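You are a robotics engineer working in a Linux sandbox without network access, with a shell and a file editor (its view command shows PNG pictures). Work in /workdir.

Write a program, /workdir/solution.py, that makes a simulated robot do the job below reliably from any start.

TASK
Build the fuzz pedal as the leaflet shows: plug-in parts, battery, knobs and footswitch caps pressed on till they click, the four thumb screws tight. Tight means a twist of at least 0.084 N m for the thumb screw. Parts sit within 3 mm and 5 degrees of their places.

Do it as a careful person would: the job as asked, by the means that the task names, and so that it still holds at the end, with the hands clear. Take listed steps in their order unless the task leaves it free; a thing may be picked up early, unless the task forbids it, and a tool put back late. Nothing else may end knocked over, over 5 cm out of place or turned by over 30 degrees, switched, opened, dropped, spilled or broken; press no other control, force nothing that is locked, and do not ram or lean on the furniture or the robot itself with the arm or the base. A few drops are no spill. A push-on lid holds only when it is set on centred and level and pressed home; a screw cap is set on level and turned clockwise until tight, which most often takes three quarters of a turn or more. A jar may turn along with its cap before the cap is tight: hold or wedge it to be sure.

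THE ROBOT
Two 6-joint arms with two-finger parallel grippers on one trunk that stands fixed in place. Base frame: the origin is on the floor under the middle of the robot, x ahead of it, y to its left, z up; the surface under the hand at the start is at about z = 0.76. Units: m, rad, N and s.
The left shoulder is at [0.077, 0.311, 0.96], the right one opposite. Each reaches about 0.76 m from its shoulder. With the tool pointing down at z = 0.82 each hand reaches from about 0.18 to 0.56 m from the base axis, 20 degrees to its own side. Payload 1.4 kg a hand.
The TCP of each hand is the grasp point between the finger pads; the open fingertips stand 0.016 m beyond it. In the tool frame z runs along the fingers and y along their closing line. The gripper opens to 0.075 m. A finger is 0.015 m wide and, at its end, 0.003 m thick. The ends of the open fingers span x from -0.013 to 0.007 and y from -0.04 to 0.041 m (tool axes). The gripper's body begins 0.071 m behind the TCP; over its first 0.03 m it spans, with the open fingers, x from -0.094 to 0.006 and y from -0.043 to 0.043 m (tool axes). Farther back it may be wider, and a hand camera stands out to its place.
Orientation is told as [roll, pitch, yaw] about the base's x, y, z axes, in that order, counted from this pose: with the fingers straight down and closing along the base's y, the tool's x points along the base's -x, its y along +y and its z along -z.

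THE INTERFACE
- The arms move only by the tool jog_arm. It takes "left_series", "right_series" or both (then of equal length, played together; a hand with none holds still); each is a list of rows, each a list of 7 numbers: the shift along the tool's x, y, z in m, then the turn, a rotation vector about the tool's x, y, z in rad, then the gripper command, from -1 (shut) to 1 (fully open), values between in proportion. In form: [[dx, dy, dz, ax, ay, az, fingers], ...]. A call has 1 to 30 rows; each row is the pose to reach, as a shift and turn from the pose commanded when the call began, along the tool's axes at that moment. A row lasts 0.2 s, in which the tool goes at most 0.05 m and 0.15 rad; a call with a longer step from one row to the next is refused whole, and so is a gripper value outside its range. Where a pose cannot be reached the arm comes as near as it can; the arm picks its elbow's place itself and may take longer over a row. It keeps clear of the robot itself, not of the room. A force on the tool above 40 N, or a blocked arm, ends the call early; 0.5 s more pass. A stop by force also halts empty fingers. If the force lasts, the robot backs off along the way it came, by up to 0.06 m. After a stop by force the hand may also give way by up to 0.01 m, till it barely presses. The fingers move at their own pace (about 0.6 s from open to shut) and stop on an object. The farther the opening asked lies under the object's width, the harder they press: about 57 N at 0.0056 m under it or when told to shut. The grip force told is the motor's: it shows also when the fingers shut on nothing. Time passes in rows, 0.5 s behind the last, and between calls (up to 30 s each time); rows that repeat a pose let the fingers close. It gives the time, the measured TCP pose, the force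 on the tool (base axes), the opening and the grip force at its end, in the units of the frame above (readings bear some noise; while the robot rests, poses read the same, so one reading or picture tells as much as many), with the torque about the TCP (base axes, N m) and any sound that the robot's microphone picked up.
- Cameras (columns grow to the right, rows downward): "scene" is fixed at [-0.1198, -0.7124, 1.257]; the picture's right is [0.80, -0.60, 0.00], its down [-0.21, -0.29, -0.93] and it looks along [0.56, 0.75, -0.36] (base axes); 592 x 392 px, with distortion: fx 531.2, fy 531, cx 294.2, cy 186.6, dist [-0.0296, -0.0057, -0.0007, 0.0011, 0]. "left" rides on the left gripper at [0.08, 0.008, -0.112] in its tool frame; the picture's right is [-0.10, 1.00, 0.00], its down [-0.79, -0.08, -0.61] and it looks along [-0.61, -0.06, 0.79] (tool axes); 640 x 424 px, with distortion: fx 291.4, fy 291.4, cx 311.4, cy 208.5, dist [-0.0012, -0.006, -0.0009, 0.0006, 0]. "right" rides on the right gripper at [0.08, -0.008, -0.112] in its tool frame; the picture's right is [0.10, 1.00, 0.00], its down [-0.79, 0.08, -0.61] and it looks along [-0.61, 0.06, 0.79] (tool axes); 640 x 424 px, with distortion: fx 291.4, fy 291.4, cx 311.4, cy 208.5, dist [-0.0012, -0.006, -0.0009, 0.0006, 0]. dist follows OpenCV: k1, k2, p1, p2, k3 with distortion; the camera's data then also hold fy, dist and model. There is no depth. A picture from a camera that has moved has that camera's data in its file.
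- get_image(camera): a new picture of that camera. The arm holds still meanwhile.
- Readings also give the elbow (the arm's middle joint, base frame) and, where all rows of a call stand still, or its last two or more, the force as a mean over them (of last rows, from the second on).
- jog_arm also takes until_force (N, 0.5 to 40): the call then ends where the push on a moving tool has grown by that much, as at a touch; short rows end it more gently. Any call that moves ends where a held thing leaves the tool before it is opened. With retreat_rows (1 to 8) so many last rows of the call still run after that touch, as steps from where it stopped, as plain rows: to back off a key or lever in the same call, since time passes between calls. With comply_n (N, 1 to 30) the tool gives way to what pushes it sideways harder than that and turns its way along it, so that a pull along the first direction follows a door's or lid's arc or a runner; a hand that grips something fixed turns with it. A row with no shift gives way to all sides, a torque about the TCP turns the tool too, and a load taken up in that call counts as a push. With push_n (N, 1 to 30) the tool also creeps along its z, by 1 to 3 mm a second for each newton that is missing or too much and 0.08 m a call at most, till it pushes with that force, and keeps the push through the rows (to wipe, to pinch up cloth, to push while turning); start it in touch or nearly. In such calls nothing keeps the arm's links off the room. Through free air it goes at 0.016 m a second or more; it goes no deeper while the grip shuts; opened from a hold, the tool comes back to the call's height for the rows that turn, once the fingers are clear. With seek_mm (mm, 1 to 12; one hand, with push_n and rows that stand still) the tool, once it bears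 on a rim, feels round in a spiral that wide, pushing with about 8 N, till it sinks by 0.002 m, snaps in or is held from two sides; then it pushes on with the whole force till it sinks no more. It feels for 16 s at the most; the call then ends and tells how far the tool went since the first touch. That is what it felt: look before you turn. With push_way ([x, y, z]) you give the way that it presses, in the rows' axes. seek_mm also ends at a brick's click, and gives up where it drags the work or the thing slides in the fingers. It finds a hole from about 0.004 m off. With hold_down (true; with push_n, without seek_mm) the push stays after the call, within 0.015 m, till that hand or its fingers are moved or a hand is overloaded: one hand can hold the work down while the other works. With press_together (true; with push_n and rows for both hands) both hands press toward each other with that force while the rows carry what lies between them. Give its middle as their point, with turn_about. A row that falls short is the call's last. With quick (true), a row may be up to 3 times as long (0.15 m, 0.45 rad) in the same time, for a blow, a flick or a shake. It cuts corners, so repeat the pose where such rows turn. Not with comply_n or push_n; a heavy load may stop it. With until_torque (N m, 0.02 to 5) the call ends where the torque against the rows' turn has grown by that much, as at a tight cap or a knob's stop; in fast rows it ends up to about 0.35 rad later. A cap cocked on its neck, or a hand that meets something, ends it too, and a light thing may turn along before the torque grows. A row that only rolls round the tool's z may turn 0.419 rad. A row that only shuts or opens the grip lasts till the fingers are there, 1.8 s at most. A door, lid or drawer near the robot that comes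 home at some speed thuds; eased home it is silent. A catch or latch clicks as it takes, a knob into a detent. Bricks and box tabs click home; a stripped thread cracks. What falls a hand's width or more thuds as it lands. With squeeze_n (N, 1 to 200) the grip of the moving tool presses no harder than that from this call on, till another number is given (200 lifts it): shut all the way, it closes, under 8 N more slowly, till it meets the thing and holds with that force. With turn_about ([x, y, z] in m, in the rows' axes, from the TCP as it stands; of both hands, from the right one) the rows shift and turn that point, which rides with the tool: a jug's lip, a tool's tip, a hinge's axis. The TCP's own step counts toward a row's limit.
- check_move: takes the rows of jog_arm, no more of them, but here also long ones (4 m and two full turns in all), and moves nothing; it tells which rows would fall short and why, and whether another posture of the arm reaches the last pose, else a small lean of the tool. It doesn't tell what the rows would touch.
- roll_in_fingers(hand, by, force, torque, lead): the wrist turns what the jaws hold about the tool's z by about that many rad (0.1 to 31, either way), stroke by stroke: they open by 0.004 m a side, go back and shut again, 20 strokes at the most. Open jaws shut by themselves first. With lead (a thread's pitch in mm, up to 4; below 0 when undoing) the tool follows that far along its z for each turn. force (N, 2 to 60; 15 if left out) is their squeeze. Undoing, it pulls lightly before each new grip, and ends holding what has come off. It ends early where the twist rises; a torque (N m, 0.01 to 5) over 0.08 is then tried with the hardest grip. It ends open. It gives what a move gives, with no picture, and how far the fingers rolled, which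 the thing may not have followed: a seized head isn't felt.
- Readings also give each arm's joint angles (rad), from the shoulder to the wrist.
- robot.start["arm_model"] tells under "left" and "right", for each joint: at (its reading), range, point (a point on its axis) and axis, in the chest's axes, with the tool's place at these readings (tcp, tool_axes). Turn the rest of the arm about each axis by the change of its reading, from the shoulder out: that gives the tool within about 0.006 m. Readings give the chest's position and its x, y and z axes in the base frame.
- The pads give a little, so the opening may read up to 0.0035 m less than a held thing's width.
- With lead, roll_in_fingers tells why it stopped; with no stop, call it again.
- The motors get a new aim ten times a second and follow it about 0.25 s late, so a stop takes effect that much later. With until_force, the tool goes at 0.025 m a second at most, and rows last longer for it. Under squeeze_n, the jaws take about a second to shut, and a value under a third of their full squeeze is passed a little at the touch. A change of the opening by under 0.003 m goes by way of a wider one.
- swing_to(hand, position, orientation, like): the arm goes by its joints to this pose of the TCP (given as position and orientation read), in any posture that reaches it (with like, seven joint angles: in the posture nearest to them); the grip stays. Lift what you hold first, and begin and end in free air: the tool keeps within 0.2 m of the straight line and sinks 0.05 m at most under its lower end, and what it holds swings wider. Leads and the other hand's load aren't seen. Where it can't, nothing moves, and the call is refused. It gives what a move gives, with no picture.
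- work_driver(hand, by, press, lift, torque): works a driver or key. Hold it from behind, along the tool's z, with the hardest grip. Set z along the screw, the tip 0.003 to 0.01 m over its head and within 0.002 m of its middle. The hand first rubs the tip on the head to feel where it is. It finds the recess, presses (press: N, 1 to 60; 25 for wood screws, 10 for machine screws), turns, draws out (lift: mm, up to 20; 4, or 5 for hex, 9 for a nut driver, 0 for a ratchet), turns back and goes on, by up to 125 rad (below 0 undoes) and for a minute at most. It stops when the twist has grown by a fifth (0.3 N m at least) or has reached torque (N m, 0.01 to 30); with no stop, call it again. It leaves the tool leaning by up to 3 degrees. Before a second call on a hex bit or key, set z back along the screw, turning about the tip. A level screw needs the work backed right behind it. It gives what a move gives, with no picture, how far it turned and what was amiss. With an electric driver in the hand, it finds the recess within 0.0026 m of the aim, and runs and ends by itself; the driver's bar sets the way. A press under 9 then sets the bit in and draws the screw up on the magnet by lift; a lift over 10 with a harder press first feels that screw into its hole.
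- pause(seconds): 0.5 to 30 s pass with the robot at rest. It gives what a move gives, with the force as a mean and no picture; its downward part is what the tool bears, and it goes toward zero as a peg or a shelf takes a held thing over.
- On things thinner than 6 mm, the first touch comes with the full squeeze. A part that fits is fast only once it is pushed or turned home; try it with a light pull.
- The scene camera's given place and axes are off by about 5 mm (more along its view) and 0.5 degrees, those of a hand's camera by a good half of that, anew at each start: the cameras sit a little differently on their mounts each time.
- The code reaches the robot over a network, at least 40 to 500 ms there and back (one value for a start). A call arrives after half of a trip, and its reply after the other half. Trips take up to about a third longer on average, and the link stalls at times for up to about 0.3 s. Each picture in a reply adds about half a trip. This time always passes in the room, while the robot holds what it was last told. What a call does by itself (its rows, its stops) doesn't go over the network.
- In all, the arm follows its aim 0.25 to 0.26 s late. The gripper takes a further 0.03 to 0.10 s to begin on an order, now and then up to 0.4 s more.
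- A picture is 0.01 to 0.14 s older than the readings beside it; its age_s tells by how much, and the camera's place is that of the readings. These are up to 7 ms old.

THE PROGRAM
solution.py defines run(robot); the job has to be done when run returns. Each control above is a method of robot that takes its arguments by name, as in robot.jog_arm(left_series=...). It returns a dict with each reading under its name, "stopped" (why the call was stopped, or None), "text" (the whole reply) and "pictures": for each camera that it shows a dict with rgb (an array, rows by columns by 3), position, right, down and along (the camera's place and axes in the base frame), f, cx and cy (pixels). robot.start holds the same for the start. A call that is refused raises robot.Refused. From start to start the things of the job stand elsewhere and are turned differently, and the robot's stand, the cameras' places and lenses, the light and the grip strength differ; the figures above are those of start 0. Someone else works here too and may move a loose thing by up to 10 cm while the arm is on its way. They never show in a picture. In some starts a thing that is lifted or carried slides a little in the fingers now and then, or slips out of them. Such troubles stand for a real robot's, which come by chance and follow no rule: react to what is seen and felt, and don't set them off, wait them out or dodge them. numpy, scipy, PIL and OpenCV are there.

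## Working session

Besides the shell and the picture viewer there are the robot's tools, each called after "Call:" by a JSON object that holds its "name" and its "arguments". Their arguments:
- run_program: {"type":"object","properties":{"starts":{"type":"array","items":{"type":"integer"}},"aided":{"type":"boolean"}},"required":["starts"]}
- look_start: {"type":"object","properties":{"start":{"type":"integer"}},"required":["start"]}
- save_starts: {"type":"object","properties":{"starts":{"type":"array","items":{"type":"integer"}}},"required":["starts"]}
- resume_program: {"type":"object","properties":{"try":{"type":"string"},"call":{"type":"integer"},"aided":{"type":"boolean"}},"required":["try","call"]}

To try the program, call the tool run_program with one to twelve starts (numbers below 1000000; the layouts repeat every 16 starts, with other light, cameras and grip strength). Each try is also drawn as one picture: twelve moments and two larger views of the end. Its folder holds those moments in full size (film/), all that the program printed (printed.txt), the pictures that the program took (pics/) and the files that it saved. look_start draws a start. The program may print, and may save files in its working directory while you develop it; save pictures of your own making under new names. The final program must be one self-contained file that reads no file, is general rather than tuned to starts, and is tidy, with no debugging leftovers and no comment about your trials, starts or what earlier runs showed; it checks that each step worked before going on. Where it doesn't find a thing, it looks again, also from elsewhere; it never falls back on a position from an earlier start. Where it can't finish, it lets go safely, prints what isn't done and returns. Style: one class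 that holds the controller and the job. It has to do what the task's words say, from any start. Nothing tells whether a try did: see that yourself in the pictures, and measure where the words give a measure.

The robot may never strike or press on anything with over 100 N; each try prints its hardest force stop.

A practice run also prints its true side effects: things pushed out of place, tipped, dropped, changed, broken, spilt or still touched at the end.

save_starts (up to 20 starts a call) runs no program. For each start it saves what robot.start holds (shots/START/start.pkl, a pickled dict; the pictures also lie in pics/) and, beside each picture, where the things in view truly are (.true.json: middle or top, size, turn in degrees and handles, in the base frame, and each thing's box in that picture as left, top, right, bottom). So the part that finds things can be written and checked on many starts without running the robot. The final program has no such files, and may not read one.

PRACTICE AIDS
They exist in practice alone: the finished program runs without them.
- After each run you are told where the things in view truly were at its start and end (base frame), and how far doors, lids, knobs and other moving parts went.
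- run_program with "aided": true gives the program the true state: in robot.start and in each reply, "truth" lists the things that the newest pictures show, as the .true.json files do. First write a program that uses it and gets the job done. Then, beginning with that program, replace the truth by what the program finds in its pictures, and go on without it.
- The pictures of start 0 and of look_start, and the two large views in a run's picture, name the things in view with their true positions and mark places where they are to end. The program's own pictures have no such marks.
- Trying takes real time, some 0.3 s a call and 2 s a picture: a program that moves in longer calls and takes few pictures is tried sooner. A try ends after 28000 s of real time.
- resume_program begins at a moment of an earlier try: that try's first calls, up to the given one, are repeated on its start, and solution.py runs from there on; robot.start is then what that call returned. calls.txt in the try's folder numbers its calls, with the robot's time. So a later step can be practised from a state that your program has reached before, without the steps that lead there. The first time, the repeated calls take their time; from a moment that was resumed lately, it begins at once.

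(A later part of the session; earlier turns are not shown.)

```bash
cd /workdir/dev; python3 - <<'E'
from ed import *
cut('g_handle','        places = np.array(places)\n        rises','    def rests(','''        scores = np.full((len(places), len(grips.poses)), -np.inf)
        for place, row in zip(places, scores):
            rises = place[2, :3] @ grips.poses[:, :3, 1:3]
            which = np.nonzero(chosen & (np.abs(rises[:, 0]) < 0.45) & (rises[:, 1] < -0.5))[0]
            if len(which):
                tools, widths = place @ grips.poses[which], grips.widths[which]
                rates = self.rate(hand, tools, np.minimum(widths + room, WIDEST), maps if open_maps is None else open_maps)
                good = np.isfinite(rates)
                row[which[good]] = (rates[good] + self.rate(hand, shifted(tools[good], -UP * MM), widths[good] - MM, maps)) / 2
        return scores

''')
sub('g_handle','''            solids = gripper_shape(round(opening / MM)).corners + [apply(hand.camera.local, hand.camera.shape.corners[0])]
            points = np.vstack([lattice(corners, spacing * MM) for corners, spacing in zip(solids, (12, 12, 4, 7, 4, 7, 12))])
''','''            points = np.vstack([gripper_points(round(opening / MM)), apply(hand.camera.local, hand.camera.shape.skin[::3])])
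''',
'self.rate_places(hand, grips, True, thing.pose @ grips.spins, maps, room, open_maps) + grips.firmness',
'self.rate_places(hand, grips, True, starts, maps, room, open_maps) + grips.firmness',
'''thing.name == "knob"
        for room''','''thing.name == "knob"
        starts = shifted(thing.pose, UP * 0.5 * MM) @ grips.spins
        for room''',
'''        self.put(thing, self.table, best.pose, best.doubt + doubt(5, 0.3, 0, 20))
''','''        self.put(thing, self.table, best.pose, best.doubt + doubt(5, 0.3, 0, 20))
        self.level(thing)
''',
'''    def tour(self, hand, tools''','''    def level(self, thing):
        """Where a thing is all but flat on the ground, takes it to be just so."""
        up = thing.pose[2, :3]
        flat = unit(up * (np.abs(up) > 0.11))
        pose = thing.pose @ frame(thing.shape.middle, turn(np.cross(flat, up))) @ frame(-thing.shape.middle)
        fall = self.ground(apply(pose, [thing.shape.middle]), thing)[0] - apply(pose, thing.shape.skin)[:, 2].min()
        if abs(fall) < 1.5 * MM and abs(flat[2]) % 0.999 < 0.002:
            self.put(thing, self.table, shifted(pose, UP * fall), doubt(5, 0.5, 0.5, 20))

    def tour(self, hand, tools''')
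sub('c_kit','''def camera_shape():''','''@functools.cache
def gripper_points(opening):
    return np.vstack([lattice(corners, spacing * MM) for corners, spacing in zip(gripper_shape(opening).corners, (12, 12, 4, 7, 4, 7))])


def camera_shape():''')
sub('/workdir/dev/smoke.py','P.look=P.measure=P.inspect=lambda *a:True','''P.look=P.measure=lambda *a:True
def insp(b,h,t):
    if abs(t.pose[2,3]-0.758)<0.009 or t.pose[0,3]>0.47:
        fall=b.ground(apply(t.pose,[t.shape.middle]),t)[0]-apply(t.pose,t.shape.skin)[:,2].min(); b.put(t,b.table,nudged(t.pose,np.r_[0,0,fall-0.0008,0.04,0.03,0.05]),doubt(1,1,1,1)); b.level(t); say(b,'level',ps(t.pose))
    return True
P.inspect=insp
if side=='right':
    e,p=b.enclosure,b.right.plate; E,Q=e.pose,p.pose; e.parent=b.table; b.put(e,b.table,E,doubt(1,1,1,1)); b.put(p,b.table,Q,doubt(1,1,1,1))''','dump_traceback_later(100','dump_traceback_later(280')
E
(python3 smoke.py left x12 > /tmp/sl.txt 2>&1 &  python3 smoke.py right x12 > /tmp/sr.txt 2>&1; wait); grep -v "  down\|  push\| aim\| lined" /tmp/sl.txt | tail -60 | cut -c1-200;  grep -v "  down\|  push\| aim\| lined\|SEE\|turn\|more" /tmp/sr.txt | tail -70 | cut -c1-200; grep "SEE\|turn" /tmp/sr.txt | head -20
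```

```text
   1 ===== install left capacitor cpu 1
   1 level [473.98 107.69 789.15] yaw 129.1 tilt 90.0
   1 plan capacitor REST [305.32 277.32 763.46] yaw -126.0 tilt 90.0 contact [-0.4 -0.0 9.1] w 18.1 lean 0 0 room 9
   7 gripped 17.1 pre: capacitor s1.00 n1 u0.0 calls 6
   8 lifted 17.1 capacitor s1.00 n1 u0.0 [-2.1 9.1 13.7]
  13 level [305.28 277.3  763.46] yaw 128.5 tilt 90.0
  13 plan capacitor REST [510.   205.   783.41] yaw 0.0 tilt 0.0 contact [0.0 0.0 13.9] w 10.6 lean 35 55 room 9
  18 gripped 9.6 pre: capacitor s1.00 n1 u0.0 calls 5
  19 lifted 9.6 capacitor s1.00 n1 u0.0 [9.2 -0.0 20.4]
  25 level [511.2  204.38 783.47] yaw 2.9 tilt 0.0
  25 plan capacitor direct contact [0.0 0.0 14.2] w 10.6 lean 5 5 room 9
  30 gripped 9.6 pre: capacitor s1.00 n1 u0.0 calls 5
  31 lifted 9.6 capacitor s1.00 n1 u0.0 [6.4 0.0 25.0]
  40 ENTERED capacitor
  43 ===== install left capacitor cpu 63
  43 level [566.27 155.09 783.49] yaw 2.6 tilt 0.0
  43 plan capacitor direct contact [0.0 0.0 13.9] w 10.6 lean 17 17 room 9
  49 gripped 9.6 pre: capacitor s1.00 n1 u0.0 calls 6
  50 lifted 9.6 capacitor s1.00 n1 u0.0 [8.7 -0.0 24.0]
  60 ENTERED capacitor
  63 ===== install left chip cpu 68
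  63 level [626.78 265.67 783.05] yaw 108.5 tilt 0.0
  63 plan chip direct contact [0.0 1.1 10.5] w 10.7 lean 30 30 room 9
  69 gripped 9.7 pre: chip s1.00 n1 u0.0 calls 6
  70 lifted 9.7 chip s1.00 n1 u0.0 [8.6 0.0 23.7]
  80 ENTERED chip
  83 ===== install left relay cpu 69
  83 level [594.42 104.07 783.57] yaw 163.9 tilt 0.0
  83 plan relay direct contact [0.1 -0.0 14.9] w 19.7 lean 30 30 room 9
  88 gripped 18.7 pre: relay s1.00 n1 u0.0 calls 5
  89 lifted 18.7 relay s1.00 n1 u0.0 [9.5 -0.0 25.2]
  98 ENTERED relay
 101 ===== install left transistor cpu 71
 101 level [474.66 184.35 783.61] yaw 3.4 tilt 0.0
 101 plan transistor direct contact [0.0 0.0 11.7] w 9.7 lean 0 0 room 9
 107 gripped 8.7 pre: transistor s1.00 n1 u0.0 calls 6
 108 lifted 8.7 transistor s1.00 n1 u0.0 [-2.4 0.0 24.3]
 117 ENTERED transistor
 120 ===== install left transistor cpu 76
 120 level [539.75 171.18 783.5 ] yaw 3.1 tilt 0.0
 120 plan transistor direct contact [0.0 0.0 11.7] w 9.7 lean 0 0 room 9
 126 gripped 8.7 pre: transistor s1.00 n1 u0.0 calls 6
 127 lifted 8.7 transistor s1.00 n1 u0.0 [-1.8 -0.0 24.2]
 136 ENTERED transistor
 139 ===== install left battery cpu 83
 139 level [539.82 221.5  783.36] yaw 7.3 tilt 0.0
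 139 plan battery direct contact [-0.3 0.0 14.4] w 48.6 lean 7 7 room 9
 145 gripped 47.6 pre: battery s1.00 n1 u0.0 calls 6
 146 lifted 47.6 battery s1.00 n1 u0.0 [1.5 -0.0 25.9]
 161 ENTERED battery
 164 ===== park left  cpu 84
 165 ===== park right  cpu 84
['capa 42', 'capa 20', 'chip 20', 'rela 18', 'tran 19', 'tran 19', 'batt 25', 'park 1', 'park 0']
   1 ===== <lambda> right  cpu 1
   1 ===== fetch_pedal right  cpu 1
   1 ===== install right panel cpu 1
   2 plan panel direct contact [-0.0 0.0 13.7] w 59.4 lean 1 0 room 9
   8 gripped 58.4 pre: panel s1.00 n1 u0.0 calls 6
   9 lifted 58.4 panel s1.00 n1 u0.0 [-2.2 0.0 22.0]
  15 ENTERED panel
  23 sits True [0.7 0.4 -1.6][0.1 -0.1 -0.0] panel s1.00 n1 u0.0 ; panel s1.00 n1 u0.0
  23 ===== install right screw cpu 4
  23 plan screw direct contact [0.0 0.0 13.8] w 12.6 lean 1 0 room 9
  30 gripped 11.6 pre: screw s1.00 n1 u0.0 calls 7
  31 lifted 11.6 screw s1.00 n1 u0.0 [5.6 0.0 24.3]
  35 ENTERED screw
  43 sits True [0.1 -0.2 -2.0][-0.0 -0.0 0.0] screw s1.00 n1 u0.0 ; screw s1.00 n1 u0.0
  43 ===== install right screw cpu 17
  43 plan screw direct contact [0.0 0.0 13.8] w 12.6 lean 3 5 room 9
  48 gripped 11.6 pre: screw s1.00 n1 u0.0 calls 5
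  49 lifted 11.6 screw s1.00 n1 u0.0 [6.7 0.0 24.0]
  53 ENTERED screw
  60 sits True [-0.0 -0.0 -2.0][-0.0 0.0 0.0] screw s1.00 n1 u0.0 ; screw s1.00 n1 u0.0
  60 ===== install right screw cpu 28
  60 plan screw direct contact [0.0 0.0 13.8] w 12.6 lean 1 0 room 9
  66 gripped 11.6 pre: screw s1.00 n1 u0.0 calls 6
  67 lifted 11.6 screw s1.00 n1 u0.0 [4.6 0.0 23.3]
  71 ENTERED screw
  79 sits True [-0.0 -0.0 -2.0][-0.0 0.0 0.0] screw s1.00 n1 u0.0 ; screw s1.00 n1 u0.0
  79 ===== install right screw cpu 38
  79 plan screw direct contact [0.0 0.0 13.8] w 12.6 lean 0 0 room 9
  84 gripped 11.6 pre: screw s1.00 n1 u0.0 calls 5
  85 lifted 11.6 screw s1.00 n1 u0.0 [5.7 0.0 23.3]
  89 ENTERED screw
  96 sits True [-0.2 0.1 -2.0][0.0 0.1 0.0] screw s1.00 n1 u0.0 ; screw s1.00 n1 u0.0
  96 ===== tighten right screw cpu 49
 120 ===== tighten right screw cpu 49
 145 ===== tighten right screw cpu 50
 174 ===== tighten right screw cpu 50
 201 ===== install right knob cpu 50
 201 level [ 507.31 -292.23  784.47] yaw -4.5 tilt 0.0
 201 plan knob direct contact [0.0 0.0 11.1] w 20.4 lean 5 5 room 9
 206 gripped 19.4 pre: knob s1.00 n1 u0.0 calls 5
 207 lifted 19.4 knob s1.00 n1 u0.0 [-2.9 -0.0 19.7]
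 216 ENTERED knob
 219 ===== install right knob cpu 56
 219 level [ 507.85 -220.    784.56] yaw 8.2 tilt 0.0
 219 plan knob direct contact [0.0 0.0 11.1] w 20.4 lean 5 5 room 9
 224 gripped 19.4 pre: knob s1.00 n1 u0.0 calls 5
 225 lifted 19.4 knob s1.00 n1 u0.0 [-2.9 -0.0 19.7]
 234 ENTERED knob
 237 ===== install right knob cpu 61
 237 level [ 508.08 -147.66  784.66] yaw 9.7 tilt 0.0
 237 plan knob direct contact [0.0 0.0 10.4] w 20.4 lean 0 0 room 9
 242 gripped 19.4 pre: knob s1.00 n1 u0.0 calls 5
 243 lifted 19.4 knob s1.00 n1 u0.0 [-2.2 -0.0 18.2]
 252 ENTERED knob
 255 ===== install right cap cpu 67
 255 level [ 507.3  -255.83  784.51] yaw 10.6 tilt 0.0
 255 plan cap direct contact [0.0 0.0 7.3] w 21.6 lean 0 0 room 9
 261 gripped 20.6 pre: cap s1.00 n1 u0.0 calls 6
 262 lifted 20.6 cap s1.00 n1 u0.0 [-2.3 0.0 18.5]
 272 ENTERED cap
 275 ===== install right cap cpu 76
 275 level [ 507.63 -183.67  784.61] yaw -4.3 tilt 0.0
 275 plan cap direct contact [0.0 0.0 7.3] w 21.6 lean 0 0 room 9
 281 gripped 20.6 pre: cap s1.00 n1 u0.0 calls 6
 282 lifted 20.6 cap s1.00 n1 u0.0 [-2.0 0.0 18.4]
 292 ENTERED cap
 295 ===== park left  cpu 86
 295 ===== park right  cpu 86
['<lamb 0', 'fetch 0', 'pane 22', 'scre 20', 'scre 17', 'scre 19', 'scre 17', 'tight 24', 'tight 25', 'tight 29', 'tight 27', 'knob 18', 'knob 18', 'knob 18', 'cap 20', 'cap 20', 'park 0', 'park 1']
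  99 0 SEE pedal s1.00 n1 u0.0 screw s1.00 n1 u0.0 z -2.0 moved [0.0 0.0] 0.0 TRUE - PANEL -
 100  turn 12 {} yaw -1.30 off [0.1 0.2 -1.2] F [0.0 0.0 0.0] Tz 0.0 w 11.6 grip 0  
 101 1 SEE pedal s1.00 n1 u0.0 screw s1.00 n1 u0.0 z -2.0 moved [0.0 0.0] 0.0 TRUE - PANEL -
 102  turn 12 {} yaw -1.30 off [0.1 0.2 -1.2] F [0.0 0.0 0.0] Tz 0.0 w 11.6 grip 0  
 103 2 SEE pedal s1.00 n1 u0.0 screw s1.00 n1 u0.0 z -2.0 moved [0.0 0.0] 0.0 TRUE - PANEL -
 104  turn 12 {} yaw -1.30 off [0.1 0.2 -1.2] F [0.0 0.0 0.0] Tz 0.0 w 11.6 grip 0  
 105 3 SEE pedal s1.00 n1 u0.0 screw s1.00 n1 u0.0 z -2.0 moved [0.0 0.0] 0.0 TRUE - PANEL -
 106  turn 12 {} yaw -1.30 off [0.1 0.2 -1.2] F [0.0 0.0 0.0] Tz 0.0 w 11.6 grip 0  
 107 4 SEE pedal s1.00 n1 u0.0 screw s1.00 n1 u0.0 z -2.0 moved [0.0 0.0] 0.0 TRUE - PANEL -
 108  turn 12 {} yaw -1.30 off [0.1 0.2 -1.2] F [0.0 0.0 0.0] Tz 0.2 w 11.6 grip 0  
 111 5 SEE pedal s1.00 n1 u0.0 screw s1.00 n1 u0.0 z -2.0 moved [0.0 0.0] 0.0 TRUE - PANEL -
 112  turn 15 short yaw 0.95 off [-0.1 0.1 -1.5] F [0.0 0.0 0.0] Tz 0.2 w 11.6 grip 0  
 115 6 SEE pedal s1.00 n1 u0.0 screw s1.00 n1 u0.0 z -2.0 moved [0.0 0.0] 0.0 TRUE - PANEL -
 116  turn 25 short yaw 0.95 off [-0.1 0.1 -1.5] F [0.0 0.0 0.0] Tz 0.2 w 11.6 grip 0  
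 119 end SEE pedal s1.00 n1 u0.0 screw s1.00 n1 u0.0 z -2.0 moved [0.0 0.0] 0.0 TRUE - PANEL -
 122 0 SEE pedal s1.00 n1 u0.0 screw s1.00 n1 u0.0 z -2.0 moved [0.0 0.0] 0.0 TRUE - PANEL -
 123  turn 25 {'until_torque': 0.1} yaw -1.30 off [0.0 0.2 -1.1] F [0.0 0.0 0.0] Tz 0.0 w 11.6 grip 0  
 124 1 SEE pedal s1.00 n1 u0.0 screw s1.00 n1 u0.0 z -2.0 moved [0.0 0.0] 0.0 TRUE - PANEL -
 125  turn 25 {'until_torque': 0.1} yaw -1.30 off [0.0 0.2 -1.1] F [0.0 0.0 0.0] Tz 0.0 w 11.6 grip 0  
 126 2 SEE pedal s1.00 n1 u0.0 screw s1.00 n1 u0.0 z -2.0 moved [0.0 0.0] 0.0 TRUE - PANEL -
```

```bash
cd /workdir; cp -r src src_bak_022; printf "import sys\nsys.path.insert(0,'/workdir/dev')\nfrom x12 import run\n" > solution.py; df -h . | tail -1
```

```text
/dev/vda        252G   13G   69G  17% /
```

Call:
{"name": "run_program", "arguments": {"starts": [3,9,10,13,14,15,1,2,4,6,8,11], "aided": true}}

```text
start 3: the simulator could not run this start; take another

start 9: the simulator could not run this start; take another

start 10: the simulator could not run this start; take another

start 13: the simulator could not run this start; take another

start 14: the simulator could not run this start; take another

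start 15: the simulator could not run this start; take another

start 1: the simulator could not run this start; take another

start 2: the simulator could not run this start; take another

start 4: the simulator could not run this start; take another

start 6: the simulator could not run this start; take another

start 8: the simulator could not run this start; take another

start 11: the simulator could not run this start; take another
```

```bash
cd /workdir; ls runs | tail -15; for d in runs/022*; do echo $d; ls -la $d | head; tail -3 $d/log.txt; done 2>&1 | head -60; free -m; ps aux --sort=-%mem | head -8 | cut -c1-200; dmesg 2>/dev/null | tail -5
```

```text
018_start0
018_start1
018_start2
018_start3
018_start4
018_start5
019_start0
019_start10
019_start2
019_start3
019_start5
019_start7
019_start9
020_start2
021_start0
runs/022*
ls: cannot access 'runs/022*': No such file or directory
tail: cannot open 'runs/022*/log.txt' for reading: No such file or directory
               total        used        free      shared  buff/cache   available
Mem:            3991         359        3509          13         353        3632
Swap:              0           0           0
USER       PID %CPU %MEM    VSZ   RSS TTY      STAT START   TIME COMMAND
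root         1  0.5  0.3  69460 14368 ?        S<Ll 16:43   2:07 /process_api --firecracker-init --addr 0.0.0.0:2024 --max-ws-buffer-size 32768 --block-local-connections --log-vsock-port 5002 --contro
agent      842  0.0  0.1   5972  4756 ?        Ss   16:44   0:00 bash /dev/fd/3
agent     6617  0.0  0.1   7112  4200 ?        R    23:37   0:00 ps aux --sort=-%mem
agent     6619  0.0  0.0   7696  3352 ?        S    23:37   0:00 cut -c1-200
agent     6618  0.0  0.0   7696  3220 ?        S    23:37   0:00 head -8
agent     6605  0.0  0.0   5972  3176 ?        S    23:37   0:00 bash /dev/fd/3
```

```bash
cd /workdir; cp solution.py /tmp/stub12.py; printf 'def run(robot):\n    print(robot.pause(seconds=0.5)["clock"])\n' > solution.py; sleep 20
```

```text
(no output)
```

Call:
{"name": "run_program", "arguments": {"starts": [19], "aided": true}}

```text
start 19: the program ran to its end; ended at 1 s after 1 calls; force stops 0; side effects: none; picture: runs/023_start19/film.png
truly, at the start (base frame, m): circuit board middle [0.618, 0.178, 0.817], turned -90.0 degrees; pedal face panel middle [0.606, -0.218, 0.805], turned -90.0 degrees; transistor middle [0.473, 0.18, 0.793], turned -140.0 degrees; transistor middle [0.538, 0.167, 0.793], turned 104.0 degrees; capacitor middle [0.564, 0.151, 0.795], turned 32.0 degrees; capacitor middle [0.463, 0.101, 0.791], turned -77.0 degrees; amplifier chip middle [0.625, 0.261, 0.791], turned -164.0 degrees; relay middle [0.592, 0.1, 0.794], turned -109.0 degrees; pedal battery middle [0.538, 0.218, 0.795], turned -86.0 degrees; thumb screw middle [0.477, -0.146, 0.796], turned -180.0 degrees; thumb screw middle [0.477, -0.194, 0.796], turned -180.0 degrees; thumb screw middle [0.463, -0.221, 0.795], turned 92.0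 degrees; thumb screw middle [0.477, -0.29, 0.796], turned -180.0 degrees; pedal knob middle [0.516, -0.146, 0.794], turned -90.0 degrees; pedal knob middle [0.516, -0.218, 0.794], turned -40.0 degrees; pedal knob middle [0.516, -0.29, 0.794], turned 10.0 degrees
truly, at the end (base frame, m): circuit board middle [0.618, 0.178, 0.817], turned -90.0 degrees; pedal face panel middle [0.606, -0.218, 0.805], turned -90.0 degrees; transistor middle [0.473, 0.18, 0.793], turned -140.0 degrees; transistor middle [0.538, 0.167, 0.793], turned 104.0 degrees; capacitor middle [0.564, 0.151, 0.795], turned 32.0 degrees; capacitor middle [0.463, 0.101, 0.791], turned -77.0 degrees; amplifier chip middle [0.625, 0.261, 0.791], turned -164.0 degrees; relay middle [0.592, 0.1, 0.794], turned -109.0 degrees; pedal battery middle [0.538, 0.218, 0.795], turned -86.0 degrees; thumb screw middle [0.477, -0.146, 0.796], turned -180.0 degrees; thumb screw middle [0.477, -0.194, 0.796], turned -180.0 degrees; thumb screw middle [0.463, -0.221, 0.795], turned 92.0 degrees; thumb screw middle [0.477, -0.29, 0.796], turned -180.0 degrees; pedal knob middle [0.516, -0.146, 0.794], turned -90.0 degrees; pedal knob middle [0.516, -0.218, 0.794], turned -40.0 degrees; pedal knob middle [0.516, -0.29, 0.794], turned 10.0 degrees
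1.1
```

```bash
cd /workdir; cp /tmp/stub12.py solution.py; cat solution.py
```

```text
import sys
sys.path.insert(0,'/workdir/dev')
from x12 import run
```

Call:
{"name": "run_program", "arguments": {"starts": [3,9,10,13,14,15,1,2,4,6,8,11], "aided": true}}

```text
start 3: the program ran to its end; ended at 1057 s after 430 calls; force stops 0; side effects: none; picture: runs/024_start3/film.png
truly, at the start (base frame, m): circuit board middle [0.618, 0.178, 0.817], turned -90.0 degrees; pedal face panel middle [0.606, -0.218, 0.805], turned -90.0 degrees; transistor middle [0.473, 0.18, 0.793], turned -140.0 degrees; transistor middle [0.538, 0.167, 0.793], turned 104.0 degrees; capacitor middle [0.564, 0.151, 0.795], turned 32.0 degrees; capacitor middle [0.463, 0.101, 0.791], turned -77.0 degrees; amplifier chip middle [0.625, 0.261, 0.791], turned -164.0 degrees; relay middle [0.592, 0.1, 0.794], turned -109.0 degrees; pedal battery middle [0.538, 0.218, 0.795], turned -86.0 degrees; thumb screw middle [0.477, -0.146, 0.796], turned -180.0 degrees; thumb screw middle [0.477, -0.194, 0.796], turned -180.0 degrees; thumb screw middle [0.463, -0.221, 0.795], turned 92.0 degrees; thumb screw middle [0.477, -0.29, 0.796], turned -180.0 degrees; pedal knob middle [0.516, -0.146, 0.794], turned -90.0 degrees; pedal knob middle [0.516, -0.218, 0.794], turned -40.0 degrees; pedal knob middle [0.516, -0.29, 0.794], turned 10.0 degrees
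truly, at the end (base frame, m): circuit board middle [0.376, 0.018, 0.792], turned -90.0 degrees; pedal face panel middle [0.606, -0.218, 0.805], turned -90.0 degrees; transistor middle [0.353, -0.013, 0.781], turned -70.0 degrees; transistor middle [0.353, 0.049, 0.781], turned -78.0 degrees; capacitor middle [0.376, 0.049, 0.783], turned -1.0 degrees; capacitor middle [0.376, -0.013, 0.783], turned 11.0 degrees; amplifier chip middle [0.353, 0.018, 0.78], turned 90.0 degrees; relay middle [0.376, 0.018, 0.783], turned -91.0 degrees; pedal battery middle [0.32, 0.019, 0.775], turned -89.0 degrees; thumb screw middle [0.477, -0.146, 0.796], turned -180.0 degrees; thumb screw middle [0.477, -0.194, 0.796], turned -180.0 degrees; thumb screw middle [0.463, -0.221, 0.795], turned 92.0 degrees; thumb screw middle [0.477, -0.29, 0.796], turned -180.0 degrees; pedal knob middle [0.516, -0.146, 0.794], turned -90.0 degrees; pedal knob middle [0.516, -0.218, 0.794], turned -40.0 degrees; pedal knob middle [0.516, -0.29, 0.794], turned 10.0 degrees
surve 16, fetch 29, boar 45, capa 96, capa 42, chip 47, rela 46, tran 33, tran 39, batt 36, park 1, park 0

start 9: the program ran to its end; ended at 898 s after 406 calls; force stops 0; side effects: none; picture: runs/024_start9/film.png
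truly, at the start (base frame, m): circuit board middle [0.618, 0.178, 0.817], turned -90.0 degrees; pedal face panel middle [0.606, -0.218, 0.805], turned -90.0 degrees; transistor middle [0.573, 0.255, 0.793], turned -40.0 degrees; transistor middle [0.498, 0.232, 0.791], turned 160.0 degrees; capacitor middle [0.477, 0.253, 0.795], turned 175.0 degrees; capacitor middle [0.542, 0.094, 0.795], turned -89.0 degrees; amplifier chip middle [0.622, 0.257, 0.791], turned 163.0 degrees; relay middle [0.52, 0.138, 0.794], turned -109.0 degrees; pedal battery middle [0.533, 0.231, 0.795], turned -74.0 degrees; thumb screw middle [0.477, -0.146, 0.796], turned -180.0 degrees; thumb screw middle [0.477, -0.194, 0.796], turned -180.0 degrees; thumb screw middle [0.477, -0.242, 0.796], turned -180.0 degrees; thumb screw middle [0.477, -0.29, 0.796], turned -180.0 degrees; pedal knob middle [0.516, -0.146, 0.794], turned -90.0 degrees; pedal knob middle [0.516, -0.218, 0.794], turned -40.0 degrees; pedal knob middle [0.516, -0.29, 0.794], turned 10.0 degrees
truly, at the end (base frame, m): circuit board middle [0.376, 0.018, 0.792], turned -90.0 degrees; pedal face panel middle [0.606, -0.218, 0.805], turned -90.0 degrees; transistor middle [0.353, 0.049, 0.781], turned -60.0 degrees; transistor middle [0.353, -0.013, 0.781], turned -123.0 degrees; capacitor middle [0.376, -0.013, 0.783], turned 139.0 degrees; capacitor middle [0.376, 0.049, 0.783], turned -31.0 degrees; amplifier chip middle [0.353, 0.019, 0.779], turned 89.0 degrees; relay middle [0.376, 0.018, 0.782], turned -91.0 degrees; pedal battery middle [0.32, 0.019, 0.775], turned -90.0 degrees; thumb screw middle [0.477, -0.146, 0.796], turned -180.0 degrees; thumb screw middle [0.477, -0.194, 0.796], turned -180.0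 degrees; thumb screw middle [0.477, -0.242, 0.796], turned -180.0 degrees; thumb screw middle [0.477, -0.29, 0.796], turned -180.0 degrees; pedal knob middle [0.516, -0.146, 0.794], turned -90.0 degrees; pedal knob middle [0.516, -0.218, 0.794], turned -40.0 degrees; pedal knob middle [0.516, -0.29, 0.794], turned 10.0 degrees
surve 16, fetch 31, boar 43, capa 30, capa 35, chip 38, rela 37, tran 89, tran 46, batt 40, park 1, park 0

start 10: the program ran to its end; ended at 1161 s after 499 calls; force stops 0; side effects: none; picture: runs/024_start10/film.png
truly, at the start (base frame, m): circuit board middle [0.618, 0.178, 0.817], turned -90.0 degrees; pedal face panel middle [0.603, -0.21, 0.805], turned -88.0 degrees; transistor middle [0.573, 0.101, 0.793], turned -72.0 degrees; transistor middle [0.504, 0.15, 0.793], turned -93.0 degrees; capacitor middle [0.646, 0.1, 0.795], turned -48.0 degrees; capacitor middle [0.466, 0.097, 0.795], turned 30.0 degrees; amplifier chip middle [0.543, 0.104, 0.791], turned 18.0 degrees; relay middle [0.556, 0.161, 0.796], turned -125.0 degrees; pedal battery middle [0.538, 0.218, 0.795], turned -86.0 degrees; thumb screw middle [0.471, -0.143, 0.796], turned -178.0 degrees; thumb screw middle [0.473, -0.191, 0.796], turned -178.0 degrees; thumb screw middle [0.467, -0.227, 0.795], turned 59.0 degrees; thumb screw middle [0.476, -0.287, 0.796], turned -178.0 degrees; pedal knob middle [0.51, -0.142, 0.794], turned -88.0 degrees; pedal knob middle [0.513, -0.213, 0.794], turned -38.0 degrees; pedal knob middle [0.515, -0.285, 0.794], turned 12.0 degrees
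truly, at the end (base frame, m): circuit board middle [0.368, 0.019, 0.792], turned -90.0 degrees; pedal face panel middle [0.603, -0.21, 0.805], turned -88.0 degrees; transistor middle [0.345, 0.05, 0.781], turned 157.0 degrees; transistor middle [0.345, -0.012, 0.781], turned 97.0 degrees; capacitor middle [0.368, 0.05, 0.784], turned -14.0 degrees; capacitor middle [0.368, -0.012, 0.784], turned -24.0 degrees; amplifier chip middle [0.346, 0.019, 0.781], turned 90.0 degrees; relay middle [0.368, 0.019, 0.783], turned 90.0 degrees; pedal battery middle [0.312, 0.019, 0.775], turned -90.0 degrees; thumb screw middle [0.471, -0.143, 0.796], turned -178.0 degrees; thumb screw middle [0.473, -0.191, 0.796], turned -178.0 degrees; thumb screw middle [0.467, -0.227, 0.795], turned 59.0 degrees; thumb screw middle [0.476, -0.287, 0.796], turned -178.0 degrees; pedal knob middle [0.51, -0.142, 0.794], turned -88.0 degrees; pedal knob middle [0.513, -0.213, 0.794], turned -38.0 degrees; pedal knob middle [0.515, -0.285, 0.794], turned 12.0 degrees
surve 16, fetch 29, boar 45, capa 32, capa 37, chip 68, rela 86, tran 33, tran 108, batt 44, park 1, park 0

start 13: the program ran to its end; ended at 1255 s after 538 calls; force stops 0; side effects: none; picture: runs/024_start13/film.png
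truly, at the start (base frame, m): circuit board middle [0.618, 0.178, 0.817], turned -90.0 degrees; pedal face panel middle [0.602, -0.214, 0.805], turned -90.0 degrees; transistor middle [0.562, 0.13, 0.793], turned -99.0 degrees; transistor middle [0.624, 0.094, 0.793], turned -31.0 degrees; capacitor middle [0.635, 0.262, 0.795], turned 59.0 degrees; capacitor middle [0.655, 0.092, 0.795], turned 73.0 degrees; amplifier chip middle [0.502, 0.089, 0.791], turned -22.0 degrees; relay middle [0.56, 0.246, 0.794], turned -17.0 degrees; pedal battery middle [0.497, 0.236, 0.799], turned -36.0 degrees; thumb screw middle [0.474, -0.142, 0.796], turned 180.0 degrees; thumb screw middle [0.476, -0.178, 0.795], turned 49.0 degrees; thumb screw middle [0.46, -0.215, 0.795], turned -158.0 degrees; thumb screw middle [0.461, -0.3, 0.795], turned -162.0 degrees; pedal knob middle [0.513, -0.142, 0.794], turned -90.0 degrees; pedal knob middle [0.512, -0.214, 0.794], turned -40.0 degrees; pedal knob middle [0.464, -0.256, 0.794], turned -99.0 degrees
truly, at the end (base frame, m): circuit board middle [0.386, 0.026, 0.792], turned -89.0 degrees; pedal face panel middle [0.602, -0.214, 0.805], turned -90.0 degrees; transistor middle [0.363, -0.005, 0.781], turned -72.0 degrees; capacitor middle [0.386, -0.004, 0.784], turned 10.0 degrees; amplifier chip middle [0.363, 0.026, 0.78], turned -89.0 degrees; relay middle [0.386, 0.026, 0.783], turned 91.0 degrees; pedal battery middle [0.33, 0.025, 0.775], turned -90.0 degrees; thumb screw middle [0.474, -0.142, 0.796], turned 180.0 degrees; thumb screw middle [0.476, -0.178, 0.795], turned 49.0 degrees; thumb screw middle [0.46, -0.215, 0.795], turned -158.0 degrees; thumb screw middle [0.461, -0.3, 0.795], turned -162.0 degrees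; pedal knob middle [0.513, -0.142, 0.794], turned -90.0 degrees; pedal knob middle [0.512, -0.214, 0.794], turned -40.0 degrees; pedal knob middle [0.464, -0.256, 0.794], turned -99.0 degrees; footswitch cap middle [0.512, -0.178, 0.791], turned -90.0 degrees; footswitch cap middle [0.512, -0.25, 0.791], turned -90.0 degrees
surve 16, fetch 34, boar 40, capa 39, capa 35, chip 48, rela 42, tran 217, tran 31, batt 35, park 1, park 0

start 14: the program ran to its end; ended at 1227 s after 507 calls; force stops 0; side effects: none; picture: runs/024_start14/film.png
truly, at the start (base frame, m): circuit board middle [0.618, 0.178, 0.817], turned -90.0 degrees; pedal face panel middle [0.606, -0.218, 0.805], turned -90.0 degrees; transistor middle [0.502, 0.249, 0.793], turned 22.0 degrees; transistor middle [0.489, 0.144, 0.794], turned -90.0 degrees; capacitor middle [0.514, 0.108, 0.795], turned -119.0 degrees; capacitor middle [0.489, 0.174, 0.796], turned -168.0 degrees; amplifier chip middle [0.583, 0.093, 0.791], turned 177.0 degrees; relay middle [0.645, 0.265, 0.794], turned -174.0 degrees; pedal battery middle [0.538, 0.218, 0.795], turned -86.0 degrees; thumb screw middle [0.477, -0.146, 0.796], turned 180.0 degrees; thumb screw middle [0.465, -0.202, 0.795], turned -128.0 degrees; thumb screw middle [0.477, -0.242, 0.796], turned 180.0 degrees; thumb screw middle [0.477, -0.29, 0.796], turned 180.0 degrees; pedal knob middle [0.516, -0.146, 0.794], turned -90.0 degrees; pedal knob middle [0.516, -0.218, 0.794], turned -40.0 degrees; pedal knob middle [0.516, -0.29, 0.794], turned 10.0 degrees
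truly, at the end (base frame, m): circuit board middle [0.354, 0.025, 0.792], turned -90.0 degrees; pedal face panel middle [0.606, -0.218, 0.805], turned -90.0 degrees; transistor middle [0.331, 0.056, 0.781], turned 41.0 degrees; transistor middle [0.331, -0.006, 0.781], turned -91.0 degrees; capacitor middle [0.354, 0.056, 0.783], turned 48.0 degrees; capacitor middle [0.354, -0.006, 0.784], turned 170.0 degrees; amplifier chip middle [0.331, 0.025, 0.78], turned 90.0 degrees; relay middle [0.354, 0.025, 0.783], turned 90.0 degrees; pedal battery middle [0.298, 0.025, 0.775], turned -89.0 degrees; thumb screw middle [0.477, -0.146, 0.796], turned 180.0 degrees; thumb screw middle [0.465, -0.202, 0.795], turned -128.0 degrees; thumb screw middle [0.477, -0.242, 0.796], turned 180.0 degrees; thumb screw middle [0.477, -0.29, 0.796], turned 180.0 degrees; pedal knob middle [0.516, -0.146, 0.794], turned -90.0 degrees; pedal knob middle [0.516, -0.218, 0.794], turned -40.0 degrees; pedal knob middle [0.516, -0.29, 0.794], turned 10.0 degrees
surve 16, fetch 30, boar 37, capa 62, capa 85, chip 35, rela 47, tran 39, tran 116, batt 39, park 1, park 0

start 15: the program ran to its end; ended at 991 s after 420 calls; force stops 0; side effects: none; picture: runs/024_start15/film.png
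truly, at the start (base frame, m): circuit board middle [0.618, 0.178, 0.817], turned -90.0 degrees; pedal face panel middle [0.606, -0.218, 0.805], turned -90.0 degrees; transistor middle [0.542, 0.169, 0.793], turned -97.0 degrees; transistor middle [0.489, 0.177, 0.793], turned 139.0 degrees; capacitor middle [0.512, 0.196, 0.791], turned -131.0 degrees; capacitor middle [0.564, 0.131, 0.795], turned 118.0 degrees; amplifier chip middle [0.52, 0.139, 0.791], turned -66.0 degrees; relay middle [0.554, 0.095, 0.794], turned -111.0 degrees; pedal battery middle [0.538, 0.218, 0.795], turned -86.0 degrees; thumb screw middle [0.477, -0.146, 0.796], turned 180.0 degrees; thumb screw middle [0.476, -0.208, 0.795], turned -11.0 degrees; thumb screw middle [0.477, -0.242, 0.796], turned 180.0 degrees; thumb screw middle [0.477, -0.29, 0.796], turned 180.0 degrees; pedal knob middle [0.516, -0.146, 0.794], turned -90.0 degrees; pedal knob middle [0.516, -0.218, 0.794], turned -40.0 degrees; pedal knob middle [0.516, -0.29, 0.794], turned 10.0 degrees
truly, at the end (base frame, m): circuit board middle [0.377, 0.011, 0.792], turned -91.0 degrees; pedal face panel middle [0.606, -0.218, 0.805], turned -90.0 degrees; transistor middle [0.354, 0.042, 0.781], turned -131.0 degrees; transistor middle [0.354, -0.02, 0.782], turned 40.0 degrees; capacitor middle [0.377, -0.02, 0.784], turned -111.0 degrees; capacitor middle [0.378, 0.042, 0.784], turned -79.0 degrees; amplifier chip middle [0.354, 0.011, 0.78], turned -90.0 degrees; relay middle [0.377, 0.011, 0.783], turned -90.0 degrees; pedal battery middle [0.321, 0.012, 0.775], turned -90.0 degrees; thumb screw middle [0.477, -0.146, 0.796], turned 180.0 degrees; thumb screw middle [0.476, -0.208, 0.795], turned -11.0 degrees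; thumb screw middle [0.477, -0.242, 0.796], turned 180.0 degrees; thumb screw middle [0.477, -0.29, 0.796], turned 180.0 degrees; pedal knob middle [0.516, -0.146, 0.794], turned -90.0 degrees; pedal knob middle [0.516, -0.218, 0.794], turned -40.0 degrees; pedal knob middle [0.516, -0.29, 0.794], turned 10.0 degrees
surve 16, fetch 31, boar 46, capa 90, capa 40, chip 36, rela 36, tran 49, tran 39, batt 36, park 1, park 0

start 1: the program ran to its end; ended at 2317 s after 898 calls; force stops 0; side effects: none; picture: runs/024_start1/film.png
truly, at the start (base frame, m): circuit board middle [0.618, 0.178, 0.817], turned -90.0 degrees; pedal face panel middle [0.606, -0.218, 0.805], turned -90.0 degrees; transistor middle [0.476, 0.261, 0.793], turned -51.0 degrees; transistor middle [0.52, 0.167, 0.793], turned 82.0 degrees; capacitor middle [0.581, 0.097, 0.795], turned -20.0 degrees; capacitor middle [0.468, 0.217, 0.795], turned 33.0 degrees; amplifier chip middle [0.489, 0.178, 0.792], turned -90.0 degrees; relay middle [0.627, 0.099, 0.794], turned 63.0 degrees; pedal battery middle [0.538, 0.218, 0.795], turned -86.0 degrees; thumb screw middle [0.475, -0.133, 0.795], turned -81.0 degrees; thumb screw middle [0.465, -0.177, 0.795], turned -8.0 degrees; thumb screw middle [0.477, -0.242, 0.796], turned 180.0 degrees; thumb screw middle [0.477, -0.29, 0.796], turned 180.0 degrees; pedal knob middle [0.516, -0.146, 0.794], turned -90.0 degrees; pedal knob middle [0.516, -0.218, 0.794], turned -40.0 degrees; pedal knob middle [0.516, -0.29, 0.794], turned 10.0 degrees
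truly, at the end (base frame, m): circuit board middle [0.369, -0.086, 0.792], turned -91.0 degrees; pedal face panel middle [0.35, -0.086, 0.803], turned -91.0 degrees; transistor middle [0.52, 0.167, 0.793], turned 82.0 degrees; capacitor middle [0.581, 0.097, 0.795], turned -20.0 degrees; capacitor middle [0.468, 0.217, 0.795], turned 33.0 degrees; amplifier chip middle [0.489, 0.178, 0.792], turned -90.0 degrees; relay middle [0.627, 0.099, 0.794], turned 63.0 degrees; pedal battery middle [0.538, 0.218, 0.795], turned -86.0 degrees; thumb screw middle [0.403, -0.023, 0.801], turned 173.0 degrees; thumb screw middle [0.298, -0.149, 0.801], turned -79.0 degrees; thumb screw middle [0.4, -0.152, 0.802], turned 155.0 degrees; thumb screw middle [0.301, -0.02, 0.801], turned -78.0 degrees; pedal knob middle [0.39, -0.122, 0.809], turned -87.0 degrees; pedal knob middle [0.391, -0.086, 0.809], turned -90.0 degrees; pedal knob middle [0.392, -0.05, 0.809], turned -88.0 degrees; footswitch cap middle [0.319, -0.127, 0.814], turned 168.0 degrees
surve 16, fetch 27, boar 35, surve 18, fetch 27, pane 47, scre 50, scre 109, scre 42, scre 40, tight 67, tight 95, tight 66, tight 72, knob 40, knob 36, knob 42, cap 34, cap 34, park 0, park 1

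start 2: the program ran to its end; ended at 2421 s after 1029 calls; force stops 0; side effects: none; picture: runs/024_start2/film.png
truly, at the start (base frame, m): circuit board middle [0.618, 0.178, 0.817], turned -90.0 degrees; pedal face panel middle [0.606, -0.218, 0.805], turned -90.0 degrees; transistor middle [0.489, 0.246, 0.794], turned -90.0 degrees; transistor middle [0.489, 0.144, 0.794], turned -90.0 degrees; capacitor middle [0.555, 0.09, 0.795], turned 70.0 degrees; capacitor middle [0.609, 0.106, 0.795], turned -58.0 degrees; amplifier chip middle [0.645, 0.264, 0.791], turned -127.0 degrees; relay middle [0.538, 0.13, 0.795], turned -90.0 degrees; pedal battery middle [0.536, 0.232, 0.795], turned -40.0 degrees; thumb screw middle [0.477, -0.146, 0.796], turned -180.0 degrees; thumb screw middle [0.477, -0.194, 0.796], turned -180.0 degrees; thumb screw middle [0.477, -0.242, 0.796], turned -180.0 degrees; thumb screw middle [0.477, -0.29, 0.796], turned -180.0 degrees; pedal knob middle [0.516, -0.146, 0.794], turned -90.0 degrees; pedal knob middle [0.516, -0.218, 0.794], turned -40.0 degrees; pedal knob middle [0.516, -0.29, 0.794], turned 10.0 degrees
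truly, at the end (base frame, m): circuit board middle [0.373, -0.097, 0.792], turned -101.0 degrees; pedal face panel middle [0.355, -0.093, 0.803], turned -101.0 degrees; transistor middle [0.489, 0.246, 0.794], turned -90.0 degrees; transistor middle [0.489, 0.144, 0.794], turned -90.0 degrees; capacitor middle [0.555, 0.09, 0.795], turned 70.0 degrees; capacitor middle [0.609, 0.106, 0.795], turned -58.0 degrees; amplifier chip middle [0.645, 0.264, 0.791], turned -127.0 degrees; relay middle [0.538, 0.13, 0.795], turned -90.0 degrees; pedal battery middle [0.536, 0.232, 0.795], turned -40.0 degrees; thumb screw middle [0.317, -0.02, 0.804], turned -103.0 degrees; thumb screw middle [0.393, -0.166, 0.801], turned 92.0 degrees; thumb screw middle [0.293, -0.147, 0.801], turned -128.0 degrees; thumb screw middle [0.417, -0.039, 0.802], turned 37.0 degrees; pedal knob middle [0.388, -0.137, 0.809], turned -103.0 degrees; pedal knob middle [0.395, -0.102, 0.809], turned -100.0 degrees; pedal knob middle [0.402, -0.066, 0.809], turned -100.0 degrees
surve 16, fetch 27, boar 46, surve 18, fetch 28, pane 44, scre 41, scre 40, scre 46, scre 33, tight 104, tight 63, tight 120, tight 47, knob 41, knob 30, knob 43, cap 36, cap 205, park 0, park 1

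start 4: the program ran to its end; ended at 2191 s after 865 calls; force stops 0; side effects: none; picture: runs/024_start4/film.png
truly, at the start (base frame, m): circuit board middle [0.582, 0.197, 0.817], turned -93.0 degrees; pedal face panel middle [0.633, -0.212, 0.805], turned -91.0 degrees; transistor middle [0.435, 0.242, 0.793], turned 80.0 degrees; transistor middle [0.475, 0.124, 0.793], turned -80.0 degrees; capacitor middle [0.594, 0.116, 0.795], turned -92.0 degrees; amplifier chip middle [0.604, 0.277, 0.791], turned -144.0 degrees; relay middle [0.443, 0.281, 0.794], turned -92.0 degrees; pedal battery middle [0.492, 0.272, 0.795], turned -49.0 degrees; thumb screw middle [0.503, -0.152, 0.795], turned 180.0 degrees; thumb screw middle [0.504, -0.187, 0.796], turned 179.0 degrees; thumb screw middle [0.497, -0.224, 0.795], turned 167.0 degrees; thumb screw middle [0.49, -0.277, 0.795], turned 72.0 degrees; pedal knob middle [0.543, -0.139, 0.794], turned -91.0 degrees; pedal knob middle [0.543, -0.211, 0.794], turned -41.0 degrees; pedal knob middle [0.542, -0.283, 0.794], turned 9.0 degrees; footswitch cap middle [0.543, -0.175, 0.791], turned -91.0 degrees
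truly, at the end (base frame, m): circuit board middle [0.383, -0.085, 0.792], turned -91.0 degrees; pedal face panel middle [0.365, -0.085, 0.803], turned -90.0 degrees; capacitor middle [0.594, 0.116, 0.795], turned -92.0 degrees; amplifier chip middle [0.604, 0.277, 0.791], turned -144.0 degrees; relay middle [0.443, 0.281, 0.794], turned -92.0 degrees; pedal battery middle [0.492, 0.272, 0.795], turned -49.0 degrees; thumb screw middle [0.415, -0.149, 0.801], turned 162.0 degrees; thumb screw middle [0.314, -0.019, 0.804], turned -172.0 degrees; thumb screw middle [0.416, -0.02, 0.801], turned -131.0 degrees; thumb screw middle [0.313, -0.148, 0.801], turned 144.0 degrees; pedal knob middle [0.405, -0.121, 0.809], turned -93.0 degrees; pedal knob middle [0.405, -0.085, 0.809], turned -94.0 degrees; pedal knob middle [0.406, -0.049, 0.809], turned -91.0 degrees; footswitch cap middle [0.334, -0.126, 0.814], turned -149.0 degrees; footswitch cap middle [0.335, -0.042, 0.814], turned -145.0 degrees; drive pedal footswitch middle [0.544, -0.365, 0.806], slid to -0.0 (shut 0.0, open 0.002)
truly, parts that move: drive gain knob turns from 0 (shut) to 270 (open) degrees: 135 at the start, 135 to 135 on the way, 135 at the end; drive pedal footswitch slides from 0 (shut) to 2 (open) mm: -0 at the start, -0 to -0 on the way, -0 at the end
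surve 16, fetch 34, boar 38, surve 18, fetch 27, pane 99, scre 42, scre 32, scre 38, scre 45, tight 60, tight 66, tight 74, tight 69, knob 41, knob 33, knob 44, cap 42, cap 46, park 0, park 1

start 6: the program ran to its end; ended at 2161 s after 858 calls; force stops 0; side effects: none; picture: runs/024_start6/film.png
truly, at the start (base frame, m): circuit board middle [0.618, 0.178, 0.817], turned -90.0 degrees; pedal face panel middle [0.606, -0.218, 0.805], turned -90.0 degrees; transistor middle [0.489, 0.246, 0.794], turned -90.0 degrees; transistor middle [0.545, 0.146, 0.793], turned 44.0 degrees; capacitor middle [0.497, 0.203, 0.795], turned -5.0 degrees; capacitor middle [0.602, 0.104, 0.795], turned 6.0 degrees; amplifier chip middle [0.473, 0.145, 0.791], turned 94.0 degrees; relay middle [0.536, 0.11, 0.795], turned 38.0 degrees; pedal battery middle [0.538, 0.218, 0.795], turned -86.0 degrees; thumb screw middle [0.477, -0.146, 0.796], turned -180.0 degrees; thumb screw middle [0.477, -0.194, 0.796], turned -180.0 degrees; thumb screw middle [0.474, -0.258, 0.795], turned 172.0 degrees; thumb screw middle [0.477, -0.29, 0.796], turned -180.0 degrees; pedal knob middle [0.516, -0.146, 0.794], turned -90.0 degrees; pedal knob middle [0.516, -0.218, 0.794], turned -40.0 degrees; pedal knob middle [0.516, -0.29, 0.794], turned 10.0 degrees
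truly, at the end (base frame, m): circuit board middle [0.382, -0.085, 0.792], turned -98.0 degrees; pedal face panel middle [0.363, -0.082, 0.803], turned -99.0 degrees; transistor middle [0.489, 0.246, 0.794], turned -90.0 degrees; transistor middle [0.545, 0.146, 0.793], turned 44.0 degrees; capacitor middle [0.497, 0.203, 0.795], turned -5.0 degrees; capacitor middle [0.602, 0.104, 0.795], turned 6.0 degrees; amplifier chip middle [0.473, 0.145, 0.791], turned 94.0 degrees; relay middle [0.536, 0.11, 0.795], turned 38.0 degrees; pedal battery middle [0.538, 0.218, 0.795], turned -86.0 degrees; thumb screw middle [0.322, -0.011, 0.804], turned 46.0 degrees; thumb screw middle [0.423, -0.025, 0.801], turned -131.0 degrees; thumb screw middle [0.303, -0.138, 0.801], turned 76.0 degrees; thumb screw middle [0.404, -0.153, 0.801], turned 170.0 degrees; pedal knob middle [0.409, -0.052, 0.809], turned -101.0 degrees; pedal knob middle [0.404, -0.088, 0.809], turned -98.0 degrees; pedal knob middle [0.399, -0.123, 0.809], turned -97.0 degrees
surve 16, fetch 27, boar 41, surve 18, fetch 27, pane 42, scre 43, scre 44, scre 34, scre 36, tight 104, tight 67, tight 116, tight 60, knob 35, knob 37, knob 33, cap 35, cap 42, park 0, park 1

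start 8: the program ran to its end; ended at 2178 s after 883 calls; force stops 0; side effects: none; picture: runs/024_start8/film.png
truly, at the start (base frame, m): circuit board middle [0.618, 0.178, 0.817], turned -90.0 degrees; pedal face panel middle [0.606, -0.218, 0.805], turned -90.0 degrees; transistor middle [0.538, 0.094, 0.793], turned 93.0 degrees; capacitor middle [0.489, 0.212, 0.796], turned -90.0 degrees; capacitor middle [0.505, 0.099, 0.795], turned 67.0 degrees; amplifier chip middle [0.468, 0.166, 0.791], turned 110.0 degrees; relay middle [0.516, 0.164, 0.794], turned -15.0 degrees; pedal battery middle [0.538, 0.218, 0.795], turned -86.0 degrees; thumb screw middle [0.477, -0.146, 0.796], turned 180.0 degrees; thumb screw middle [0.467, -0.206, 0.795], turned 27.0 degrees; thumb screw middle [0.477, -0.242, 0.796], turned 180.0 degrees; thumb screw middle [0.477, -0.29, 0.796], turned 180.0 degrees; pedal knob middle [0.516, -0.146, 0.794], turned -90.0 degrees; pedal knob middle [0.516, -0.218, 0.794], turned -40.0 degrees; pedal knob middle [0.516, -0.29, 0.794], turned 10.0 degrees; footswitch cap middle [0.516, -0.182, 0.791], turned -90.0 degrees
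truly, at the end (base frame, m): circuit board middle [0.389, -0.089, 0.792], turned -94.0 degrees; pedal face panel middle [0.37, -0.088, 0.803], turned -93.0 degrees; transistor middle [0.538, 0.094, 0.793], turned 93.0 degrees; capacitor middle [0.489, 0.212, 0.796], turned -90.0 degrees; capacitor middle [0.505, 0.099, 0.795], turned 67.0 degrees; amplifier chip middle [0.468, 0.166, 0.791], turned 110.0 degrees; relay middle [0.516, 0.164, 0.794], turned -15.0 degrees; pedal battery middle [0.538, 0.218, 0.795], turned -86.0 degrees; thumb screw middle [0.323, -0.02, 0.804], turned 106.0 degrees; thumb screw middle [0.315, -0.149, 0.801], turned 136.0 degrees; thumb screw middle [0.425, -0.027, 0.801], turned 174.0 degrees; thumb screw middle [0.417, -0.155, 0.801], turned 64.0 degrees; pedal knob middle [0.411, -0.09, 0.809], turned -95.0 degrees; pedal knob middle [0.408, -0.126, 0.809], turned -101.0 degrees; pedal knob middle [0.413, -0.054, 0.809], turned -90.0 degrees; footswitch cap middle [0.338, -0.128, 0.814], turned -152.0 degrees
surve 16, fetch 37, boar 41, surve 18, fetch 28, pane 46, scre 66, scre 46, scre 40, scre 44, tight 98, tight 66, tight 79, tight 58, knob 49, knob 42, knob 31, cap 35, cap 42, park 0, park 1

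start 11: the program ran to its end; ended at 2091 s after 827 calls; force stops 0; side effects: none; picture: runs/024_start11/film.png
truly, at the start (base frame, m): circuit board middle [0.619, 0.147, 0.817], turned 88.0 degrees; pedal face panel middle [0.596, -0.208, 0.805], turned -90.0 degrees; transistor middle [0.615, 0.236, 0.793], turned -164.0 degrees; transistor middle [0.489, 0.144, 0.794], turned -90.0 degrees; capacitor middle [0.559, 0.091, 0.795], turned -122.0 degrees; capacitor middle [0.521, 0.119, 0.795], turned 103.0 degrees; amplifier chip middle [0.655, 0.234, 0.791], turned 102.0 degrees; relay middle [0.548, 0.163, 0.794], turned 95.0 degrees; pedal battery middle [0.536, 0.228, 0.795], turned -162.0 degrees; thumb screw middle [0.466, -0.137, 0.796], turned -180.0 degrees; thumb screw middle [0.467, -0.185, 0.796], turned -180.0 degrees; thumb screw middle [0.467, -0.233, 0.796], turned -180.0 degrees; thumb screw middle [0.467, -0.281, 0.796], turned -180.0 degrees; pedal knob middle [0.505, -0.136, 0.794], turned -90.0 degrees; pedal knob middle [0.506, -0.208, 0.794], turned -40.0 degrees; pedal knob middle [0.506, -0.28, 0.794], turned 10.0 degrees
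truly, at the end (base frame, m): circuit board middle [0.373, -0.097, 0.792], turned -99.0 degrees; pedal face panel middle [0.354, -0.094, 0.803], turned -99.0 degrees; transistor middle [0.615, 0.236, 0.793], turned -164.0 degrees; transistor middle [0.489, 0.144, 0.794], turned -90.0 degrees; capacitor middle [0.559, 0.091, 0.795], turned -122.0 degrees; capacitor middle [0.521, 0.119, 0.795], turned 103.0 degrees; amplifier chip middle [0.655, 0.234, 0.791], turned 102.0 degrees; relay middle [0.548, 0.163, 0.794], turned 95.0 degrees; pedal battery middle [0.536, 0.228, 0.795], turned -162.0 degrees; thumb screw middle [0.294, -0.15, 0.801], turned -171.0 degrees; thumb screw middle [0.414, -0.038, 0.801], turned -62.0 degrees; thumb screw middle [0.395, -0.165, 0.801], turned 173.0 degrees; thumb screw middle [0.313, -0.023, 0.801], turned -121.0 degrees; pedal knob middle [0.4, -0.065, 0.809], turned -100.0 degrees; pedal knob middle [0.395, -0.101, 0.809], turned -98.0 degrees; pedal knob middle [0.39, -0.136, 0.809], turned -96.0 degrees
surve 16, fetch 32, boar 62, surve 18, fetch 31, pane 45, scre 43, scre 39, scre 36, scre 45, tight 61, tight 68, tight 77, tight 66, knob 39, knob 39, knob 32, cap 39, cap 38, park 0, park 1
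```

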